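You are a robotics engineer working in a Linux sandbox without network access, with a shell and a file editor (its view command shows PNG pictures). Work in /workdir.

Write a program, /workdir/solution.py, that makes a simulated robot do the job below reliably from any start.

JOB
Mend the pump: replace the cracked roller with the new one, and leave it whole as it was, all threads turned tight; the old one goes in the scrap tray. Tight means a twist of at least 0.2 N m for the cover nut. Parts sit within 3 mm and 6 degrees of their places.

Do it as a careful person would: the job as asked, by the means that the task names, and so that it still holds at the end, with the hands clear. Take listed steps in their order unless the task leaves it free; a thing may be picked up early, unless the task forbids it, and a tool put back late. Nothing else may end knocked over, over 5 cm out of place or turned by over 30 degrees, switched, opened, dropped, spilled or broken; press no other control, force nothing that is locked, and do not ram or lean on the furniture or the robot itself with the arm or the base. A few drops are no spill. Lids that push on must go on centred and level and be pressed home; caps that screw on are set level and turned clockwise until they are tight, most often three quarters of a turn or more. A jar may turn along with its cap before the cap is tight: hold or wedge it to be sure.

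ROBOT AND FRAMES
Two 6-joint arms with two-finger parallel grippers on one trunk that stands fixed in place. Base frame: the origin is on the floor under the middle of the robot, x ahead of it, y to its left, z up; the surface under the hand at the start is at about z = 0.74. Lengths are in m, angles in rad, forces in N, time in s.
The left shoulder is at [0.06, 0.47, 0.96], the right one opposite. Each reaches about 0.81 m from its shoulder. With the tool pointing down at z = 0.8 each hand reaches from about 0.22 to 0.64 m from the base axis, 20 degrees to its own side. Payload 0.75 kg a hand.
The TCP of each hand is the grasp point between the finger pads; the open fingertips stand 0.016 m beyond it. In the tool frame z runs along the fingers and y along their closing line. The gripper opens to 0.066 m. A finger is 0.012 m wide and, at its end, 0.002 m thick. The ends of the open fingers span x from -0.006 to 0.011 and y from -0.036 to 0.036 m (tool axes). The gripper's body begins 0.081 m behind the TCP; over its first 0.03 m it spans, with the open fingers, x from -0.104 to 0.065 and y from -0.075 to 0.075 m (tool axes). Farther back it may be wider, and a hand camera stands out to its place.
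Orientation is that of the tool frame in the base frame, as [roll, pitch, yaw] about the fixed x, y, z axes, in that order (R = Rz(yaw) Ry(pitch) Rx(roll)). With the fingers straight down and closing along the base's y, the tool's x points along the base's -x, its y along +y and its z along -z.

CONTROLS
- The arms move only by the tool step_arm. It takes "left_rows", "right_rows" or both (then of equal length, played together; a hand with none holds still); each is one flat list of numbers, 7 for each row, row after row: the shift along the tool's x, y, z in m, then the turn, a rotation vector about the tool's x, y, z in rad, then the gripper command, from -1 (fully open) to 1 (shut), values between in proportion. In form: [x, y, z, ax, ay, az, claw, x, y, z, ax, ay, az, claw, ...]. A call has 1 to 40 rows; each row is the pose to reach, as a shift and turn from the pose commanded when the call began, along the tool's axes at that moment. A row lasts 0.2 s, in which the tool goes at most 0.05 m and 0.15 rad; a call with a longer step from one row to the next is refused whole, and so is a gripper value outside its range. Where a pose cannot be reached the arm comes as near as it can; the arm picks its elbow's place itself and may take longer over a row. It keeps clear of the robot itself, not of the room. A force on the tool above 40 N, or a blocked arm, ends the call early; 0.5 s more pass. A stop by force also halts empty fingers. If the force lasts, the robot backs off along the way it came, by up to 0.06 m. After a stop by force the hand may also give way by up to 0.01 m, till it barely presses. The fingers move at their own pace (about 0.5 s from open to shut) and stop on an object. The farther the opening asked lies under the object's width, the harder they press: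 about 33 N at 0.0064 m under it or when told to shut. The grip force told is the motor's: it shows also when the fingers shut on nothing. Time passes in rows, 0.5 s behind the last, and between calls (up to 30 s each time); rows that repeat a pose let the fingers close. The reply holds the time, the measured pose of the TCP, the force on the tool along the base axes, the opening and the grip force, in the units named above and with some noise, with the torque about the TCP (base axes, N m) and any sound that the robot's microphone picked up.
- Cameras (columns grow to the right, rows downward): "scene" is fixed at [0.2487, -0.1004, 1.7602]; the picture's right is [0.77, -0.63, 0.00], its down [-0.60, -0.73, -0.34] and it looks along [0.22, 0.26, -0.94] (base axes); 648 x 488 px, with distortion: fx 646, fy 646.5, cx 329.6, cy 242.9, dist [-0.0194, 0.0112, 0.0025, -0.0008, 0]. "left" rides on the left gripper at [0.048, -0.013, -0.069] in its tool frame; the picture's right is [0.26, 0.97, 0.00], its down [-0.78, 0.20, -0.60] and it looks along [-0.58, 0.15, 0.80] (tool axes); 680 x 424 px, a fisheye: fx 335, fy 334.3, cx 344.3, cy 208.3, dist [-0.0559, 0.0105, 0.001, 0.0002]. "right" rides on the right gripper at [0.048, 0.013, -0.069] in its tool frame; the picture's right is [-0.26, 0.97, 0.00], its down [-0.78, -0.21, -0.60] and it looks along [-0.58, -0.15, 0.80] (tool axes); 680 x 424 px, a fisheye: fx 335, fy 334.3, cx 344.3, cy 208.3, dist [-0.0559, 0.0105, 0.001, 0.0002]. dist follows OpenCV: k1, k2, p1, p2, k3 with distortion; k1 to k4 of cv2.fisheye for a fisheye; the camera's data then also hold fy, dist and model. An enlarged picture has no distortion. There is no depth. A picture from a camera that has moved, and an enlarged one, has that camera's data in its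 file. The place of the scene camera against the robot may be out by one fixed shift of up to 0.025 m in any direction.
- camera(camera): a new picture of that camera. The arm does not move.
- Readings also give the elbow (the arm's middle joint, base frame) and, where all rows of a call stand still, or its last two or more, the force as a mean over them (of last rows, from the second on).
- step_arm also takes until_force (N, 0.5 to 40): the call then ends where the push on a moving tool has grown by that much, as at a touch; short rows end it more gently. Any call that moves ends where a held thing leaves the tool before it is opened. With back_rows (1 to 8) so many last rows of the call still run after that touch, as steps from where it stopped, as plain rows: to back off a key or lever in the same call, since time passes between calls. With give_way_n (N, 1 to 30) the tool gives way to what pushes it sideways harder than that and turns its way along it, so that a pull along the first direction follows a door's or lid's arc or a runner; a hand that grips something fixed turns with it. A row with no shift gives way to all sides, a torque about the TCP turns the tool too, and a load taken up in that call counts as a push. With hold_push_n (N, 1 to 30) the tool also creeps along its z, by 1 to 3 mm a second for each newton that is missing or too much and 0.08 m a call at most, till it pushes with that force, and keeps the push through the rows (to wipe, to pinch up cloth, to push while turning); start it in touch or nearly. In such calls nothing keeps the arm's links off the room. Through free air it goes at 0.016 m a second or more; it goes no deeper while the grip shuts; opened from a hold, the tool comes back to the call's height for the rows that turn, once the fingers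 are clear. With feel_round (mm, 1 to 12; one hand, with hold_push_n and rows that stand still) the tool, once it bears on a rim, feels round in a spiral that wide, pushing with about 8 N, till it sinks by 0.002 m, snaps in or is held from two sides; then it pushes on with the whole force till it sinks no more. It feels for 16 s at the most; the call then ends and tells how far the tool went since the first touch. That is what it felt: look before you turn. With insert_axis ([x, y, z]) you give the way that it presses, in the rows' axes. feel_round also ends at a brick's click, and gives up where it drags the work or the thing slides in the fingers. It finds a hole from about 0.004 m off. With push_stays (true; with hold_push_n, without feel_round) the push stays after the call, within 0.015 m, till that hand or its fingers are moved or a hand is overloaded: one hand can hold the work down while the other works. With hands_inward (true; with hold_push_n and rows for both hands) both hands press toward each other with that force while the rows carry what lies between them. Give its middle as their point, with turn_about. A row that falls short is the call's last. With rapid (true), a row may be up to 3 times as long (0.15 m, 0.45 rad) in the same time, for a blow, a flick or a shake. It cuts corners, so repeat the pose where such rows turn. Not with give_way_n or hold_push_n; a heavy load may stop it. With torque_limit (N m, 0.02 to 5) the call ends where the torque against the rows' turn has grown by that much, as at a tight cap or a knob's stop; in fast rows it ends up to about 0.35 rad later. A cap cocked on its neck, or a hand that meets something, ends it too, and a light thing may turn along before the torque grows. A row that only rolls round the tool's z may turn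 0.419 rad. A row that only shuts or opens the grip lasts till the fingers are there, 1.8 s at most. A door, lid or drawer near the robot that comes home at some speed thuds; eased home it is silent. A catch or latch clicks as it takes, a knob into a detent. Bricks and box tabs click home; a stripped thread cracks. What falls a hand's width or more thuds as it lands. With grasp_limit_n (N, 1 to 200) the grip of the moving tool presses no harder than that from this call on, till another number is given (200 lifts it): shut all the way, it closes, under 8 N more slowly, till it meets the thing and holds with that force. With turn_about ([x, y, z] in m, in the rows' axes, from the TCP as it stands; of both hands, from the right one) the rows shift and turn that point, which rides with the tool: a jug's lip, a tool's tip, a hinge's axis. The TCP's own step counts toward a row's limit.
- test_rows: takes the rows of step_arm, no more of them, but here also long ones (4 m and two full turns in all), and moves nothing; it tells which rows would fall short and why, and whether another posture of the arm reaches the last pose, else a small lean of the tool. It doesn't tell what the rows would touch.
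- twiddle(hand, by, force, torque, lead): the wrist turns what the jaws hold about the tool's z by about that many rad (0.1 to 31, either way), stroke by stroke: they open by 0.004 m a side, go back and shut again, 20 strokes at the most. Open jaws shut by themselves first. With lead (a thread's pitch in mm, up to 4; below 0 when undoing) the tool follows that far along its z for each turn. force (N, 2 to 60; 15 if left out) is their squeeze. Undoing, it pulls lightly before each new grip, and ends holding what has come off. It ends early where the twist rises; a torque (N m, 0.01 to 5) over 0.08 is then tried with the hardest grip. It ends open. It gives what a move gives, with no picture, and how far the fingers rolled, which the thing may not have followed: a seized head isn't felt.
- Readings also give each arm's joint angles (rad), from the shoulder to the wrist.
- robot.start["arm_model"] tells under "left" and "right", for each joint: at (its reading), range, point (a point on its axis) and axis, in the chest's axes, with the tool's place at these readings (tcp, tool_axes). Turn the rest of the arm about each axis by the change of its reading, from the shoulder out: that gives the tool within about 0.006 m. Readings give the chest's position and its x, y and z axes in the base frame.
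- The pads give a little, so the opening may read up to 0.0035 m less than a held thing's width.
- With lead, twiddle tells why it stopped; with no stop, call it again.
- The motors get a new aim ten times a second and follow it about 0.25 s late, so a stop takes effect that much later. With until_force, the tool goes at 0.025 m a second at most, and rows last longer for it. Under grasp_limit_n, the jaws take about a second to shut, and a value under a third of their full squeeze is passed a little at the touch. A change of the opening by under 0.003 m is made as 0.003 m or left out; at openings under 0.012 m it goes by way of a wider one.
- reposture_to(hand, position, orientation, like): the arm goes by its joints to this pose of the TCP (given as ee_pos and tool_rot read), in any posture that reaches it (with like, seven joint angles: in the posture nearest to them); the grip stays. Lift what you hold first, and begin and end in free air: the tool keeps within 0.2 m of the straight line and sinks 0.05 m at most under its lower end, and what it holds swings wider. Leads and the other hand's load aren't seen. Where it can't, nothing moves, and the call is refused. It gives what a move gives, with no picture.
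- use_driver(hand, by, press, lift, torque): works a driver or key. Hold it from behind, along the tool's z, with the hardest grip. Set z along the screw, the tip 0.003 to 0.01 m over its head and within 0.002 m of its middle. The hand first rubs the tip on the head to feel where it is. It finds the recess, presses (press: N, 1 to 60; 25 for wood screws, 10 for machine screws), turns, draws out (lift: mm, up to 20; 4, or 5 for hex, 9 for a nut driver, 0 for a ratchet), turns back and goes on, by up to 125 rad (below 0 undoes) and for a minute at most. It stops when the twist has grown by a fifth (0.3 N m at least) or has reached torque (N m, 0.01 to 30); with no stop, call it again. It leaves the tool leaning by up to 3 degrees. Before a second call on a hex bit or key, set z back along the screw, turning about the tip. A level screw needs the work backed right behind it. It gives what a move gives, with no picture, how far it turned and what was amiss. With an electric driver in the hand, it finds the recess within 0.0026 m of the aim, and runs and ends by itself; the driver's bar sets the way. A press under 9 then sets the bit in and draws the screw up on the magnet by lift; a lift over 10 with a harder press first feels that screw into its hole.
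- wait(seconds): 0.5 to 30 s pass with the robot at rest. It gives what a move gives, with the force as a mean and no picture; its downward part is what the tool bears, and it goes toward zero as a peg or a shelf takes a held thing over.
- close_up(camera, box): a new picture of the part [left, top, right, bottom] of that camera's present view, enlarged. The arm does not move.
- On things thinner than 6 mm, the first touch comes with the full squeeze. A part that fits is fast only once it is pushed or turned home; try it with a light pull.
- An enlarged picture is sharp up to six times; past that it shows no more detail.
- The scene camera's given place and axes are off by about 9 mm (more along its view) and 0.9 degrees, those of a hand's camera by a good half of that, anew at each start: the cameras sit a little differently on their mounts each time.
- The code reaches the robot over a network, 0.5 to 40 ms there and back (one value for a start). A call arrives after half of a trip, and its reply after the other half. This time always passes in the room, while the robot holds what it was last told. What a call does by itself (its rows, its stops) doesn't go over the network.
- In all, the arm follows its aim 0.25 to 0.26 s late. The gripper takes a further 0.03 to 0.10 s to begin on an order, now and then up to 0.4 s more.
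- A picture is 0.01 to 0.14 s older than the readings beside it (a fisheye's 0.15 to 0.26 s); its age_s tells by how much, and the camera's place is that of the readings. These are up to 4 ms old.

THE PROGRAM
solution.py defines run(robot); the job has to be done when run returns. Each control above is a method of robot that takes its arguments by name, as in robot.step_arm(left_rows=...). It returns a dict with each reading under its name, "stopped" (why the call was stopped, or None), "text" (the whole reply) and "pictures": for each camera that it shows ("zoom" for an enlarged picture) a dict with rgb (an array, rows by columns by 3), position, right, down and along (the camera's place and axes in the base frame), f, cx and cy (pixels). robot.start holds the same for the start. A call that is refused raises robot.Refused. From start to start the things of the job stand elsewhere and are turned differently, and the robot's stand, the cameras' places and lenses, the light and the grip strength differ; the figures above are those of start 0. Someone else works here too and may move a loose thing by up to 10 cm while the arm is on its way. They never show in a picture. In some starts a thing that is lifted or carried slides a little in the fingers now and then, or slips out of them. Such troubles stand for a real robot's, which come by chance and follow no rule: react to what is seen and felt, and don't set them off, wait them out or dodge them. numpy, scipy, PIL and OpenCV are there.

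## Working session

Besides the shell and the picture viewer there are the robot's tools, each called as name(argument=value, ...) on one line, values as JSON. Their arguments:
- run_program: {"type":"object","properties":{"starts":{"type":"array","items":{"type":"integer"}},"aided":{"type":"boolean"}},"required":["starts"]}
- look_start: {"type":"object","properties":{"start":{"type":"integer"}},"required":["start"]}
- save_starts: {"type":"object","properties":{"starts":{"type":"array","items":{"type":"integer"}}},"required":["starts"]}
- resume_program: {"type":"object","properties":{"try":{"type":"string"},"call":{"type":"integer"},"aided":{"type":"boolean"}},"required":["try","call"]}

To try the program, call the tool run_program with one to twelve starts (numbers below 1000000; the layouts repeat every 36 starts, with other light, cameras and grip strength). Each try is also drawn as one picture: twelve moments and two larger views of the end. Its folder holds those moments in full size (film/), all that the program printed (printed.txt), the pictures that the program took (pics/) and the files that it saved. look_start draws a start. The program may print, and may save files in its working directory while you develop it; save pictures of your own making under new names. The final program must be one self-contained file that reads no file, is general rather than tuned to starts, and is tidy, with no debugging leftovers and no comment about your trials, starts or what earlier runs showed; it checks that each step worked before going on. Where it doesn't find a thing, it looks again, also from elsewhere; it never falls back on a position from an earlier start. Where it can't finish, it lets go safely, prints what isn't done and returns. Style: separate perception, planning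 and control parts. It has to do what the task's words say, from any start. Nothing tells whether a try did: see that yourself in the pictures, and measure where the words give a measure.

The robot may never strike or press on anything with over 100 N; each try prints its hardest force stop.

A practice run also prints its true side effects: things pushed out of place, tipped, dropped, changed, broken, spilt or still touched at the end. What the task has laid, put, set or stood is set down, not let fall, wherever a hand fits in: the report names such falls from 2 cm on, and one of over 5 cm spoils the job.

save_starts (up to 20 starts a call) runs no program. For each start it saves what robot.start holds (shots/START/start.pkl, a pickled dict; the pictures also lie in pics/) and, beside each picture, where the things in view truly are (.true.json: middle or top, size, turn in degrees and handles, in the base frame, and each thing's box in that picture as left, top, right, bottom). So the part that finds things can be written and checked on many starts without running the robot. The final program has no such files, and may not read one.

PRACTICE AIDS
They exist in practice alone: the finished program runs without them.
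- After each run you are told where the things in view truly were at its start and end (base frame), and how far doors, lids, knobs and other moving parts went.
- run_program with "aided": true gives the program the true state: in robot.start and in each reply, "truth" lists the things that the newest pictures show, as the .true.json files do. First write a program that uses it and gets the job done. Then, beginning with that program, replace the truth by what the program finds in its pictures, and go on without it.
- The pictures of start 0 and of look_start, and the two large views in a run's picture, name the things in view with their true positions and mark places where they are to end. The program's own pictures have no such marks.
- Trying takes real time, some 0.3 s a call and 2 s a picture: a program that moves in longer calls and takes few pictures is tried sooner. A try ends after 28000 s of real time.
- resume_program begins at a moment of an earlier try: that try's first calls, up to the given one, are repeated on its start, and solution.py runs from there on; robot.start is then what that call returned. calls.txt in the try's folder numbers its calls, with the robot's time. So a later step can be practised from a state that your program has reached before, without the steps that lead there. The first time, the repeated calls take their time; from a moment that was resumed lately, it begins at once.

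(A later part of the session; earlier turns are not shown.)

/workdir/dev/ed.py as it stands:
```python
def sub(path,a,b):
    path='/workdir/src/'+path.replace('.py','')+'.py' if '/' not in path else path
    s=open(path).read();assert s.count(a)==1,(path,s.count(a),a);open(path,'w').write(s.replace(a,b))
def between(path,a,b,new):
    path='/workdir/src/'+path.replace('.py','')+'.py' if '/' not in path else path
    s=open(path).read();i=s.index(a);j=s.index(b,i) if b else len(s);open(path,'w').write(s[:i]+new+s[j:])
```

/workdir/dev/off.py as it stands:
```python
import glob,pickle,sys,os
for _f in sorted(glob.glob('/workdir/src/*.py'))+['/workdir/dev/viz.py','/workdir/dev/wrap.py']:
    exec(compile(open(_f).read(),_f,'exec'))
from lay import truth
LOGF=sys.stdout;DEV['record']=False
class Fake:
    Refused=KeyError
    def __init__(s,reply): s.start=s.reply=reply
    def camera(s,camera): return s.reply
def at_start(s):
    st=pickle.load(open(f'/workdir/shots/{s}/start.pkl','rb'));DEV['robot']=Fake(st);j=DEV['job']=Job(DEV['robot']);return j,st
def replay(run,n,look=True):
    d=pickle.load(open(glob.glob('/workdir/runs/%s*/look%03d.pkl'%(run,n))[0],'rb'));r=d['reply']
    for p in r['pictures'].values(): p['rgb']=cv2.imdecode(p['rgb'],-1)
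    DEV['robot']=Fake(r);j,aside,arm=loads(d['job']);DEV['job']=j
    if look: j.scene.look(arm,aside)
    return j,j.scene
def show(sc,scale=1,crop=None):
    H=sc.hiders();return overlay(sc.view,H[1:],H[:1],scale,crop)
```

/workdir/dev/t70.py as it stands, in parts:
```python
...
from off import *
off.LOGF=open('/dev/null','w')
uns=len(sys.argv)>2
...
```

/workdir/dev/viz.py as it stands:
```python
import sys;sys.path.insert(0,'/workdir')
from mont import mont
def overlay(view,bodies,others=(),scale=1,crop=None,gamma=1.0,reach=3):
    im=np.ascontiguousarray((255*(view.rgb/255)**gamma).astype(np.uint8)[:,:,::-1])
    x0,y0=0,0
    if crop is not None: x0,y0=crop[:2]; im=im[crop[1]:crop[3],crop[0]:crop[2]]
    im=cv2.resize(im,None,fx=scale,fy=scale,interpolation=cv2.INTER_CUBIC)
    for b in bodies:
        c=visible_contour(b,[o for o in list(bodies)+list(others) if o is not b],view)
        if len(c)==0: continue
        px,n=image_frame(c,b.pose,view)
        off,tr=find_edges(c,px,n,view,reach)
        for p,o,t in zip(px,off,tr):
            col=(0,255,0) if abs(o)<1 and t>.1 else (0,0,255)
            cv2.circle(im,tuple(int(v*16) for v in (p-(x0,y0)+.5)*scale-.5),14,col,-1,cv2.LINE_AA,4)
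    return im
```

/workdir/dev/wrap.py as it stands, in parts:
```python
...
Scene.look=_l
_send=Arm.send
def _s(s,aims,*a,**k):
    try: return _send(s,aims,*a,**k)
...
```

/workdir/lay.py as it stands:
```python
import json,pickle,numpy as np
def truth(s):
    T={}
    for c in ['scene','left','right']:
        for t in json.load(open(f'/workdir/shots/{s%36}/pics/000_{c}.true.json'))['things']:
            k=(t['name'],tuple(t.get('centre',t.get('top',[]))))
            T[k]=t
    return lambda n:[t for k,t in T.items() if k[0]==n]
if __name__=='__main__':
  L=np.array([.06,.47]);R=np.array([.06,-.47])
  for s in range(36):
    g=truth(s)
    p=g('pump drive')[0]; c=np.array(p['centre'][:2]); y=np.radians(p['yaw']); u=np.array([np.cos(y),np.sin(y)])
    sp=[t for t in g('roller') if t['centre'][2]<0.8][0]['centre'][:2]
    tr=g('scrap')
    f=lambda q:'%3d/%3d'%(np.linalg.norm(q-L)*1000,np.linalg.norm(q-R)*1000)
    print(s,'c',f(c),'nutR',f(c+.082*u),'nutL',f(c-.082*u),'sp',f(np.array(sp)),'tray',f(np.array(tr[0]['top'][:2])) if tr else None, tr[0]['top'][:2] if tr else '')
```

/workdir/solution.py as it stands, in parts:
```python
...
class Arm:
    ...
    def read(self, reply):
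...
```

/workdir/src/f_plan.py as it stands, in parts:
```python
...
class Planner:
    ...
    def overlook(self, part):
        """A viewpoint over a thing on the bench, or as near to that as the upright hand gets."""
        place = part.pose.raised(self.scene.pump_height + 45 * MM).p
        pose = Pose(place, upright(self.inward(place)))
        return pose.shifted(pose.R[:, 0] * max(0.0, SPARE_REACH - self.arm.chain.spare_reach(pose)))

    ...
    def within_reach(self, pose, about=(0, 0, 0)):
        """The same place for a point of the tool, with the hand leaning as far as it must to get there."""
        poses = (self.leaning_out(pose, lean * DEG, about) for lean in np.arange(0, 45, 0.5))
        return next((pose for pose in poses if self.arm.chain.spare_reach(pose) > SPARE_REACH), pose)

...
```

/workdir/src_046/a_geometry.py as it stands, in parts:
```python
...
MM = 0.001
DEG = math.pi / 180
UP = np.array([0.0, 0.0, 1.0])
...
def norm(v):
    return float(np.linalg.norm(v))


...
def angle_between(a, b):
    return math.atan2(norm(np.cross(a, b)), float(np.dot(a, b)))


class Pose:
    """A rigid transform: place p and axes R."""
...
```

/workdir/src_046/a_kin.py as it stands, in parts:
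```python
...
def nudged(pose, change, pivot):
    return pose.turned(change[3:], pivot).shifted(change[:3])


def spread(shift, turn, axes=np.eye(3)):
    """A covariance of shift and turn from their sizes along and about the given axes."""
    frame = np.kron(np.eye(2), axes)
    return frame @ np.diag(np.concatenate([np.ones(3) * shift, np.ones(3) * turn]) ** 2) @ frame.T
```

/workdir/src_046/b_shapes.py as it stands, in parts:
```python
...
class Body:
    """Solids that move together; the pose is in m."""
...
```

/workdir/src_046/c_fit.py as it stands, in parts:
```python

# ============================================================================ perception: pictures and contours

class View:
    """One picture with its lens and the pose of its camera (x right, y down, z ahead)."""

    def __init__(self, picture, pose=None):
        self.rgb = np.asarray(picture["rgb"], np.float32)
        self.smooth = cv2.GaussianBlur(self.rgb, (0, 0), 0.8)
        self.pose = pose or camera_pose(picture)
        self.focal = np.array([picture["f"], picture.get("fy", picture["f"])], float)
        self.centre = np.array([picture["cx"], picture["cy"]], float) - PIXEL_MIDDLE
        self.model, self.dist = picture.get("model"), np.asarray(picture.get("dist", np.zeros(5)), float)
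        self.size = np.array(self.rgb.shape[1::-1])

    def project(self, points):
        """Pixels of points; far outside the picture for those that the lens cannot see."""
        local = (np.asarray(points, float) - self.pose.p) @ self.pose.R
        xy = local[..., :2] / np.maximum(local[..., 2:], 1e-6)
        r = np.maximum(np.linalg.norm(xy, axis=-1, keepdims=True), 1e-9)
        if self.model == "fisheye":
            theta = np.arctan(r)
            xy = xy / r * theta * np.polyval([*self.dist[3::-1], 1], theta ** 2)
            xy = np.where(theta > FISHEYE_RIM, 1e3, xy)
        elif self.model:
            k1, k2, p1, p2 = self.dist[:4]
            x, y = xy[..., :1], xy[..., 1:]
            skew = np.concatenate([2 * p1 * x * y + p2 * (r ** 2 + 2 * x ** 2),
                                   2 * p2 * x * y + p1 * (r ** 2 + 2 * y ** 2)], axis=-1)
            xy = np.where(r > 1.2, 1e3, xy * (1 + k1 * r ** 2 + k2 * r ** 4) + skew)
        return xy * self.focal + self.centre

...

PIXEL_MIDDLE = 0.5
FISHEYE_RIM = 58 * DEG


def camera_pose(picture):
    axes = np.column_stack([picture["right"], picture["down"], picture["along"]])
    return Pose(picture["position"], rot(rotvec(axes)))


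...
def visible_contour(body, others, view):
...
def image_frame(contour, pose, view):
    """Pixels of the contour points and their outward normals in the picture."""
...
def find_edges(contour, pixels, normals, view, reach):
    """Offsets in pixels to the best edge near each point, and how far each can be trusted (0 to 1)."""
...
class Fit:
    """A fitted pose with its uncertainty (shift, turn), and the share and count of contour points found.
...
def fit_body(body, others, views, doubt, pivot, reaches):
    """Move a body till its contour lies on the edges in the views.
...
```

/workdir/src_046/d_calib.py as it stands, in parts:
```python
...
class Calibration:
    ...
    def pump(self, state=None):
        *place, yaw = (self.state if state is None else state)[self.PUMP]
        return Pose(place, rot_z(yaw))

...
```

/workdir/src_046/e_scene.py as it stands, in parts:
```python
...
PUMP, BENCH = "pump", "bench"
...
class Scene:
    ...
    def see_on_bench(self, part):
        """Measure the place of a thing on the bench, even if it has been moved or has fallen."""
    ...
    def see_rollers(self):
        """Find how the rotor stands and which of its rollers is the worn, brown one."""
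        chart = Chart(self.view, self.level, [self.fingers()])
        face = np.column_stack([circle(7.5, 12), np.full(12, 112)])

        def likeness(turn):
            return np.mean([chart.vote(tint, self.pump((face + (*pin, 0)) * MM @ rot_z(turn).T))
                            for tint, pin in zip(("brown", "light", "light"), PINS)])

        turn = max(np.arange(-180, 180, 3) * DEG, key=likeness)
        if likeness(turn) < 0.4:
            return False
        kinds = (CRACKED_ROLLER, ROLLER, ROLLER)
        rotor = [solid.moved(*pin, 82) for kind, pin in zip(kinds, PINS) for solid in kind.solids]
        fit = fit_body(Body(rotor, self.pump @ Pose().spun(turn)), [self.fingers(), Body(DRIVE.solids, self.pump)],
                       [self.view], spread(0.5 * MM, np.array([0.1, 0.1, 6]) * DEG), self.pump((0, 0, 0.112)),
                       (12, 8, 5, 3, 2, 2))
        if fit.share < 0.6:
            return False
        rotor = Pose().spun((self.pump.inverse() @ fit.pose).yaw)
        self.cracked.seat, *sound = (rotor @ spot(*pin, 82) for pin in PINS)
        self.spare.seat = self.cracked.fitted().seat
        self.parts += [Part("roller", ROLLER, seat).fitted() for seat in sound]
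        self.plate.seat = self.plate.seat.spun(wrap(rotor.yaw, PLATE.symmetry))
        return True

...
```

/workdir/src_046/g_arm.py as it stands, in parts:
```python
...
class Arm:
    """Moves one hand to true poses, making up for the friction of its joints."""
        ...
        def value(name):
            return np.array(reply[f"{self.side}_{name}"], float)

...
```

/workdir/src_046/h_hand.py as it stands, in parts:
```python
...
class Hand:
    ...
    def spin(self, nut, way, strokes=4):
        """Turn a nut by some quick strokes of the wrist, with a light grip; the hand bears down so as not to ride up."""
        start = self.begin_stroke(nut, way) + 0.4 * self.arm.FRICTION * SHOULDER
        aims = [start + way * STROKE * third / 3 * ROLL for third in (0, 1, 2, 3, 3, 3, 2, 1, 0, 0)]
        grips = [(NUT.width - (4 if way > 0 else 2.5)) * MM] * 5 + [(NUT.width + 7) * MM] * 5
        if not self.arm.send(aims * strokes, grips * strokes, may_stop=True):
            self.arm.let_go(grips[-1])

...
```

```bash
cd /workdir; cat src/c_search.py src/d_calib.py; cat build.py; awk 'length>120{print FILENAME": "FNR}' src/*.py; python3 -m pyflakes --version; python3 -m pycodestyle --version
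```

```text
# ============================================================================ perception: searching the bench by colour

CELL = 3 * MM
GRID = np.stack(np.meshgrid(np.arange(0.12, 0.78, CELL), np.arange(-0.36, 0.66, CELL), indexing="ij"), axis=-1)
BOARD_COLOUR = np.array([85.0, 115.0, 145.0])


def cell_points(height):
    return np.dstack([GRID, np.full(GRID.shape[:2], height)])


def mean_over(layer, offsets):
    """For each cell of the grid, the mean of a layer at these offsets from it."""
    cells = np.round(offsets / CELL).astype(int)
    half, (rows, columns) = np.abs(cells).max(), layer.shape
    padded = np.pad(layer, half)
    return sum(padded[i:i + rows, j:j + columns] for i, j in cells + half) / len(cells)


def tints(view):
    """How much each pixel belongs to each class of colour, with the blue board as the white balance."""
    rgb = view.smooth + 3
    bluish = (rgb[..., 2] - rgb[..., 0] > 0.11 * rgb.sum(axis=2)) & (rgb.sum(axis=2) > 150)
    if bluish.sum() > 2000:
        rgb = rgb * (BOARD_COLOUR / np.percentile(rgb[bluish], 60, axis=0)).astype(np.float32)
    light = rgb.sum(axis=2) / BOARD_COLOUR.sum()
    r, g, b = np.moveaxis(rgb / rgb.sum(axis=2, keepdims=True), 2, 0)
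    board = ramp(b - r, 0.09, 0.12) * ramp(light, 0.25, 0.35)
    grey = ramp(np.abs(b - r), 0.14, 0.09)
    yellow = ramp(g - b, 0.14, 0.2) * ramp(r - g, -0.02, 0.02)
    return {"board": board,
            "light": grey * ramp(light, 0.72, 0.95),
            "dark": ramp(light, 0.8, 0.62) * (1 - board) * ramp(r - b, 0.2, 0.1),
            "red": ramp(r - g, 0.17, 0.24),
            "brown": ramp(r - b, 0.1, 0.17) * ramp(r - g, 0.24, 0.17) * ramp(r - g, 0.02, 0.05) * (1 - yellow),
            "yellow": yellow}


def open_pixels(view, hiders, level):
    """The part of a picture that the lens shows and that no solid of these bodies above the level hides."""
    columns, rows = np.meshgrid(np.arange(view.size[0]), np.arange(view.size[1]))
    seen = np.hypot(columns - view.centre[0], rows - view.centre[1]) < 0.92 * view.focal[0] * FISHEYE_RIM
    hidden = np.zeros(seen.shape, np.uint8)
    for body in hiders:
        for solid in body.solids:
            if isinstance(solid, (Prism, Hull)):
                skin = body.pose(solid.skin() * MM)
                pixels = view.project(skin)
                pixels = pixels[np.abs(pixels).max(axis=1) < 2000].astype(np.int32)
                if len(pixels) and skin[:, 2].max() > level + 3 * MM:
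                    cv2.fillConvexPoly(hidden, cv2.convexHull(pixels), 1)
    return seen & (cv2.dilate(hidden, np.ones((5, 5), np.uint8)) == 0)


class Chart:
    """The tints of one view laid out on the bench's grid: 1 for yes, -1 for no, 0 where hidden."""

    def __init__(self, view, level, hiders):
        self.view, self.level, self.pixels = view, level, {}
        seen = open_pixels(view, hiders, level)
        self.votes = {name: ((2 * tint - 1) * seen).astype(np.float32) for name, tint in tints(view).items()}

    def layer(self, tint, height):
        if height not in self.pixels:
            pixels = self.view.project(cell_points(self.level + height * MM))
            self.pixels[height] = np.clip(pixels, -10, 5000).astype(np.float32)
        return cv2.remap(self.votes[tint], self.pixels[height], None, cv2.INTER_LINEAR)

    def vote(self, tint, points):
        pixels = np.clip(self.view.project(points), -10, 5000).astype(np.float32)
        return float(cv2.remap(self.votes[tint], pixels[None], None, cv2.INTER_LINEAR).mean())

    def match(self, kind, bonus=0.0, count=1):
        """The best places for a thing of this kind, as (score, pose); bonus is added to the map of scores.

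        The tint of its first probe has to show.
        """
        layers = [np.max([probe.sign * self.layer(probe.tint, z) for z in probe.heights], axis=0)
                  for probe in kind.probes]
        yaws = np.arange(0, math.pi, CELL * 2 / (kind.radius * MM)) if kind.flat_sided else [0.0]
        scores = np.zeros((len(yaws), *GRID.shape[:2]), np.float32)
        for score, yaw in zip(scores, yaws):
            own, *others = (mean_over(layer, probe.points @ rot_z(yaw)[:2, :2].T * MM)
                            for probe, layer in zip(kind.probes, layers))
            score[:] = np.minimum((own + sum(others)) / len(layers), own > 0.1)
        best, found = scores.max(axis=0), []
        ranking = cv2.GaussianBlur(best, (0, 0), 0.8) + bonus
        for _ in range(count):
            i, j = np.unravel_index(ranking.argmax(), ranking.shape)
            found.append((float(best[i, j]), Pose([*GRID[i, j], self.level], rot_z(yaws[scores[:, i, j].argmax()]))))
            ranking = ranking - 9 * (np.linalg.norm(GRID - GRID[i, j], axis=2) < 20 * MM)
        return found


# ============================================================================ perception: where the hands truly are

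BOARD_LEVEL = 0.75


class Calibration:
    """A Kalman filter over the errors of both arms and cameras and the place of the pump.

    For each arm: six joint offsets, the sag of three joints and six errors of the camera's mount.
    For the pump: x, y, z and yaw.
    """
    ARM = {"left": slice(0, 15), "right": slice(15, 30)}
    PUMP = slice(30, 34)
    FINGERTIP = np.array([0.0, 0.0, 10 * MM])
    LOCAL_DOUBT = spread(0.5 * MM, 0.12 * DEG)

    def __init__(self, chains):
        self.chains, self.mounts = chains, {}
        arm = np.diag(np.array([1.5 * DEG] * 6 + [0.02] * 3 + [0.3 * MM] * 3 + [0.4 * DEG] * 3) ** 2)
        self.state, self.doubt = np.zeros(34), np.zeros((34, 34))
        self.state[32], self.doubt[32, 32] = BOARD_LEVEL, (6 * MM) ** 2
        for part in self.ARM.values():
            self.doubt[part, part] = arm

    def joint_errors(self, side, q, state=None):
        values = (self.state if state is None else state)[self.ARM[side]]
        lever = self.chains[side].forward(q)[1][2]
        errors = values[:6].copy()
        errors[[1, 2, 4]] += values[6:9] * (lever[[1, 2, 4]] - np.sign(lever[[1, 2, 4]]) * (0.45, 0.3, 0))
        return errors

    def tool(self, side, q, state=None):
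        return self.chains[side].forward(q + self.joint_errors(side, q, state))[0]

    def camera(self, side, q, state=None):
        values = (self.state if state is None else state)[self.ARM[side]]
        return self.tool(side, q, state) @ nudged(self.mounts[side], values[9:], self.FINGERTIP)

    def pump(self, state=None):
        *place, yaw = (self.state if state is None else state)[self.PUMP]
        return Pose(place, rot_z(yaw))

    def doubt_pump(self, shift, turn, pose=None):
        """Allow for the pump having moved by about so much, from where it was or from this pose."""
        if pose:
            self.state = np.concatenate([self.state[:30], pose.p[:2], [self.state[32], pose.yaw]])
        self.doubt = self.doubt + np.diag(np.concatenate([np.zeros(30), [shift, shift, 0, turn]]) ** 2)

    def expectation(self, side, q, pivot):
        """How the pump's seeming pose depends on the state, and the doubt about that pose."""
        camera, pump = self.camera(side, q), self.pump()
        local = pump.inverse()(pivot)
        slopes = np.zeros((6, 34))
        for k in np.r_[self.ARM[side], self.PUMP]:
            state = self.state + 1e-5 * (np.arange(34) == k)
            seeming = camera @ self.camera(side, q, state).inverse() @ self.pump(state)
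            slopes[:, k] = np.concatenate([seeming(local) - pivot, rotvec(seeming.R @ pump.R.T)]) / 1e-5
        return slopes, slopes @ self.doubt @ slopes.T + self.LOCAL_DOUBT

    def learn(self, slopes, expected, fit):
        gain = self.doubt @ slopes.T @ np.linalg.inv(expected)
        self.state = self.state + gain @ fit.change
        self.doubt = self.doubt - gain @ (expected - fit.covariance) @ gain.T


def fit_mount(view, opening):
    """Where the camera truly sits on the gripper, from the fingertips in its view (posed in the tool frame).

    The fit begins at the shift that has the dark fingers stand out best all along their contour.
    """
    ridges, eye = finger_ridges(opening), view.pose
    contour, steps = visible_contour(Body(ridges), [], view)[::2], np.arange(-18, 19) * MM
    shifts = np.stack(np.meshgrid(steps, steps, steps[::2]), axis=-1).reshape(-1, 1, 3) @ eye.R.T
    inner, outer = (view.colours(view.project(contour.points + shifts + side * MM * contour.normals)).sum(axis=2)
                    for side in (-1, 1))
    contrast = np.minimum((outer - inner) / (outer + inner + 25), 0.3).mean(axis=1)
    fit = fit_body(Body(ridges, Pose(shifts[contrast.argmax(), 0])), [], [view], spread(5 * MM, 0.4 * DEG), eye.p,
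                   (8, 6, 4, 2, 2))
    return fit.share, fit.pose.inverse() @ eye
import glob,sys
src=''.join(open(f).read() for f in sorted(glob.glob('/workdir/src/*.py')))
for f in sys.argv[1:]: src+='\n\n'+open(f).read()
open('/workdir/solution.py','w').write(src)
compile(src,'solution.py','exec')
src/h_hand.py: 292
python3.13: No module named pyflakes
python3.13: No module named pycodestyle
```

```bash
cd /workdir; cat > dev/unused.py <<'E'
import ast,re,collections
s=open('/workdir/solution.py').read();t=ast.parse(s)
loads=collections.Counter();defs=set()
for n in ast.walk(t):
    if isinstance(n,ast.Name): (loads.update([n.id]) if isinstance(n.ctx,ast.Load) else defs.add(n.id))
    elif isinstance(n,ast.Attribute): (loads.update([n.attr]) if isinstance(n.ctx,ast.Load) else defs.add(n.attr))
    elif isinstance(n,(ast.FunctionDef,ast.ClassDef)): defs.add(n.name)
    elif isinstance(n,ast.alias): defs.add(n.asname or n.name)
print('unused',sorted(d for d in defs if not loads[d]))
for f in ast.walk(t):
    if isinstance(f,ast.FunctionDef):
        L={n.id for n in ast.walk(f) if isinstance(n,ast.Name) and isinstance(n.ctx,ast.Load)}
        S={n.id for n in ast.walk(f) if isinstance(n,ast.Name) and isinstance(n.ctx,ast.Store)}|{a.arg for a in f.args.args}
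        if S-L-{'_','self'}: print(f.name,S-L-{'_','self'})
print([i+1 for i,l in enumerate(s.split('\n')) if len(l)>120],len(s.split('\n')))
E
python3 build.py; python3 dev/unused.py; grep -n '"scene"\|\.reply\|squeeze\|most_lean\|fit_body(' solution.py
```

```text
unused ['_', '__call__', '__getitem__', '__init__', '__len__', '__matmul__', '__post_init__', 'squeeze']
hit {'eye'}
hit {'eye'}
[1913] 2178
684:def fit_body(body, others, views, doubt, pivot, reaches):
896:    fit = fit_body(Body(ridges, Pose(shifts[contrast.argmax(), 0])), [], [view], spread(5 * MM, 0.4 * DEG), eye.p,
1071:        fit = fit_body(Body(self.pump_solids(aside), guess), others, [view], doubt, pivot, rounds(doubt, view, pivot))
1084:            fit = max((fit_body(guess, hiders, [self.view], doubt, pivot, rounds(doubt, self.view, pivot))
1168:        fit = fit_body(Body(rotor, self.pump @ Pose().spun(turn)), [self.fingers(), Body(DRIVE.solids, self.pump)],
1337:    def grasp(self, part, pose, most_lean=24 * DEG, obstacles=None, least_room=1 * MM):
1347:        leans = [lean for lean in np.arange(-24, 25, 4) * DEG if abs(lean) <= most_lean + 1e-6]
1498:        self.reply = reply
1501:        self.opening, self.squeeze = float(value("gripper_width")), float(value("gripper_force"))
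```

```bash
cd /workdir/dev; cat > e91.py <<'E'
from ed import *
sub('c_fit','''# ============================================================================ perception: pictures and contours

class View:
    """One picture with its lens and the pose of its camera (x right, y down, z ahead)."""
''','''# ============================================================================ perception: pictures and contours

PIXEL_MIDDLE = 0.5
FISHEYE_RIM = 58 * DEG


class View:
    """One picture of a hand camera, plain or enlarged, with the camera's pose (x right, y down, z ahead)."""
''')
sub('c_fit','''PIXEL_MIDDLE = 0.5
FISHEYE_RIM = 58 * DEG


def camera_pose''','def camera_pose')
sub('c_fit','''        self.rgb = np.asarray(picture["rgb"], np.float32)
        self.smooth = cv2.GaussianBlur(self.rgb, (0, 0), 0.8)
''','''        self.smooth = cv2.GaussianBlur(np.asarray(picture["rgb"], np.float32), (0, 0), 0.8)
''')
sub('c_fit','''        self.model, self.dist = picture.get("model"), np.asarray(picture.get("dist", np.zeros(5)), float)
        self.size = np.array(self.rgb.shape[1::-1])
''','''        self.fisheye = list(picture["dist"]) if picture.get("model") == "fisheye" else None
        self.size = np.array(self.smooth.shape[1::-1])
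''')
between('c_fit','        r = np.maximum(np.linalg.norm(xy','        return xy * self.focal','''        if self.fisheye:
            r = np.maximum(np.linalg.norm(xy, axis=-1, keepdims=True), 1e-9)
            theta = np.arctan(r)
            xy = xy / r * theta * np.polyval([*self.fisheye[3::-1], 1], theta ** 2)
            xy = np.where(theta > FISHEYE_RIM, 1e3, xy)
''')
s=open('../src/c_fit.py').read()
i=s.index('def fit_body')
s=s[:i]+'''def fit_body(body, others, view, doubt, pivot, reaches):
    """Move a body till its contour lies on the edges in the view.

    doubt is the covariance of its given pose at the pivot; reaches are the search ranges of the
    rounds, in pixels of a hand camera's plain picture.
    """
    stiffness = np.linalg.inv(doubt)
    change, result = np.zeros(6), Fit(body.pose, 0.0, 0, 0.0, np.zeros(6), doubt)
    for reach in reaches:
        moved = Body(body.solids, nudged(body.pose, change, pivot))
        contour = visible_contour(moved, others, view)
        if len(contour) < 5:
            break
        scale = max(1.0, view.focal[0] / PLAIN_FOCAL) ** (1.0 if reach > 3 else 0.5)
        pixels, normals = image_frame(contour, moved.pose, view)
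        offsets, trust = find_edges(contour, pixels, normals, view, math.ceil(reach * scale))
        slopes = [np.sum((view.project(nudged(body.pose, change + d, pivot)(contour.points)) - pixels) * normals, 1)
                  for d in np.eye(6) * 1e-5]
        slopes = np.column_stack(slopes) / 1e-5
        trust = trust * (np.abs(slopes).max(axis=1) < 1e6)
        slopes, offsets, weight = slopes / scale, offsets / scale, contour.weight
        step, noise = np.zeros(6), max(1.0, reach / 4)
        for width in np.geomspace(reach, max(0.5, reach / 6), 8):
            w = trust * weight / (1 + ((offsets - slopes @ step) / width) ** 2) ** 2 / noise ** 2
            information = slopes.T @ (slopes * w[:, None]) + stiffness
            step = np.linalg.solve(information, slopes.T @ (w * offsets) - stiffness @ change)
        change = change + step
        good = (np.abs(offsets - slopes @ step) * weight < 1.0) & (trust > 0.1)
        result = Fit(nudged(body.pose, change, pivot), float(np.average(good, weights=weight)), int(good.sum()),
                     float(np.sum(2 * good * trust - 1)), change, np.linalg.inv(information))
    return result
'''
s=s.replace('PIXEL_MIDDLE = 0.5\n','PIXEL_MIDDLE, PLAIN_FOCAL = 0.5, 335\n')
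open('../src/c_fit.py','w').write(s)
sub('d_calib','[], [view], spread(5 * MM','[], view, spread(5 * MM')
sub('e_scene','others, [view], doubt','others, view, doubt')
sub('e_scene','hiders, [self.view], doubt','hiders, self.view, doubt')
sub('e_scene','                       [self.view], spread','                       self.view, spread')
sub('g_arm','        self.reply = reply\n','')
sub('g_arm','self.opening, self.squeeze = float(value("gripper_width")), float(value("gripper_force"))\n        self.force, self.torque = value("ft_force"), value("ft_torque")',
 'self.opening, self.force, self.torque = float(value("gripper_width")), value("ft_force"), value("ft_torque")')
sub('h_hand','"""Turn a nut by some quick strokes of the wrist, with a light grip; the hand bears down so as not to ride up."""','"""Turn a nut by quick strokes of the wrist, with a light grip; the hand bears down so as not to ride up."""')
s=open('wrap.py').read()
s=s.replace("_send=Arm.send\n","_rd=Arm.read\ndef _read(s,r): s.reply=r;_rd(s,r)\nArm.read=_read\n_send=Arm.send\n")
open('wrap.py','w').write(s)
E
python3 e91.py; cat ed.py; grep -n "rgb" viz.py; cd ..; python3 build.py; python3 dev/unused.py; sed -n 1,40p src/c_fit.py
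```

```text
def sub(path,a,b):
    path='/workdir/src/'+path.replace('.py','')+'.py' if '/' not in path else path
    s=open(path).read();assert s.count(a)==1,(path,s.count(a),a);open(path,'w').write(s.replace(a,b))
def between(path,a,b,new):
    path='/workdir/src/'+path.replace('.py','')+'.py' if '/' not in path else path
    s=open(path).read();i=s.index(a);j=s.index(b,i) if b else len(s);open(path,'w').write(s[:i]+new+s[j:])
4:    im=np.ascontiguousarray((255*(view.rgb/255)**gamma).astype(np.uint8)[:,:,::-1])
unused ['_', '__call__', '__getitem__', '__init__', '__len__', '__matmul__', '__post_init__']
hit {'eye'}
hit {'eye'}
[] 2160


# ============================================================================ perception: pictures and contours

PIXEL_MIDDLE, PLAIN_FOCAL = 0.5, 335
FISHEYE_RIM = 58 * DEG


class View:
    """One picture of a hand camera, plain or enlarged, with the camera's pose (x right, y down, z ahead)."""

    def __init__(self, picture, pose=None):
        self.smooth = cv2.GaussianBlur(np.asarray(picture["rgb"], np.float32), (0, 0), 0.8)
        self.pose = pose or camera_pose(picture)
        self.focal = np.array([picture["f"], picture.get("fy", picture["f"])], float)
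        self.centre = np.array([picture["cx"], picture["cy"]], float) - PIXEL_MIDDLE
        self.fisheye = list(picture["dist"]) if picture.get("model") == "fisheye" else None
        self.size = np.array(self.smooth.shape[1::-1])

    def project(self, points):
        """Pixels of points; far outside the picture for those that the lens cannot see."""
        local = (np.asarray(points, float) - self.pose.p) @ self.pose.R
        xy = local[..., :2] / np.maximum(local[..., 2:], 1e-6)
        if self.fisheye:
            r = np.maximum(np.linalg.norm(xy, axis=-1, keepdims=True), 1e-9)
            theta = np.arctan(r)
            xy = xy / r * theta * np.polyval([*self.fisheye[3::-1], 1], theta ** 2)
            xy = np.where(theta > FISHEYE_RIM, 1e3, xy)
        return xy * self.focal + self.centre

    def inside(self, pixels, margin=2):
        return np.all((pixels >= margin) & (pixels <= self.size - 1 - margin), axis=-1)

    def colours(self, pixels):
        """Colours at a 2-D array of pixels."""
        grid = np.clip(pixels, -10, 5000).astype(np.float32)
        return cv2.remap(self.smooth, grid[..., 0], grid[..., 1], cv2.INTER_LINEAR, borderMode=cv2.BORDER_REPLICATE)


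def camera_pose(picture):
```

```bash
cd /workdir/dev; sed -i 's/view.rgb/view.smooth/' viz.py; cat t70.py | head -30; cat > t82.py <<'E'
from off import *
import off; off.LOGF=open('/dev/null','w')
for r,n in (('046_start197',10),('046_start197',30),('046_start172',40)):
    j,sc=replay(r,n);print(sc.pump.p*1000,[ (p.name,sc.see_on_bench(p)) for p in sc.parts if p.bearer==BENCH])
from types import SimpleNamespace as N
P=j.left.plan
for xy in ((.398,-.096),(.5,.3),(.62,.1)):
    T=P.overlook(N(pose=Pose((*xy,.75))));W=P.within_reach(T);print(T.p*1000,angle_between(W.axis,-UP)/DEG)
E
python3 t82.py; cd ..; python3 build.py dev/wrap.py; cp -r src src_047
```

```text
# regression of see_on_bench on recorded looks; argv: run glob, unsure flag
import off,sys,re
from off import *
off.LOGF=open('/dev/null','w')
uns=len(sys.argv)>2
for d in sorted(glob.glob('/workdir/runs/'+sys.argv[1])):
    run=os.path.basename(d);n=0;tot=0;bad=[];t0=time.time();cur=None;worst=0;tmax=0
    for line in open(d+'/log.txt'):
        m=re.search(r'# look (\d+)',line)
        if m: n=int(m[1])
        m=re.search(r'= see_on_bench (.*?) -> (True|False)(?:.*est \[(.*?)\])?',line)
        if m:
            name=m[1].split('(')[0]
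            if cur!=n: j,sc=replay(run,n);cur=n
            p=[p for p in sc.parts if p.name==name][0]
            if uns and (not p.kind.fallen or m[2]=='False'): continue
            k0=p.kind;p.unsure=uns;t1=time.time()
            r=sc.see_on_bench(p);tot+=1;tmax=max(tmax,time.time()-t1)
            if str(r)!=m[2]: bad.append((n,name,m[2],r))
            elif p.kind is not k0: bad.append((n,nm(p),'KIND'))
            elif r and m[3]:
                e=norm(np.array(m[3].split(),float)-sc.pump.inverse()(p.pose.p)*1000);worst=max(worst,e)
                if e>1.5: bad.append((n,name,'%.1f'%e))
    print(run,tot,'worst %.1f'%worst,bad,'%.0fs max %.1f'%(time.time()-t0,tmax),flush=True)
[428.4 285.  749.9] [('new roller', True), ('scrap tray', False)]
[427.6 284.6 750.3] [('left cover nut', True), ('right cover nut', False), ('cover', False), ('new roller', True), ('scrap tray', True)]
[458.8 168.1 749.4] [('left cover nut', False), ('right cover nut', True), ('cover', False), ('shaft cap', False), ('roller plate', False), ('new roller', False), ('cracked roller', True), ('scrap tray', False)]
[352. -19. 938.] 1.5000000000000002
[500. 300. 938.] 0.0
[535.5 155.8 938. ] 1.4999999999999998
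```

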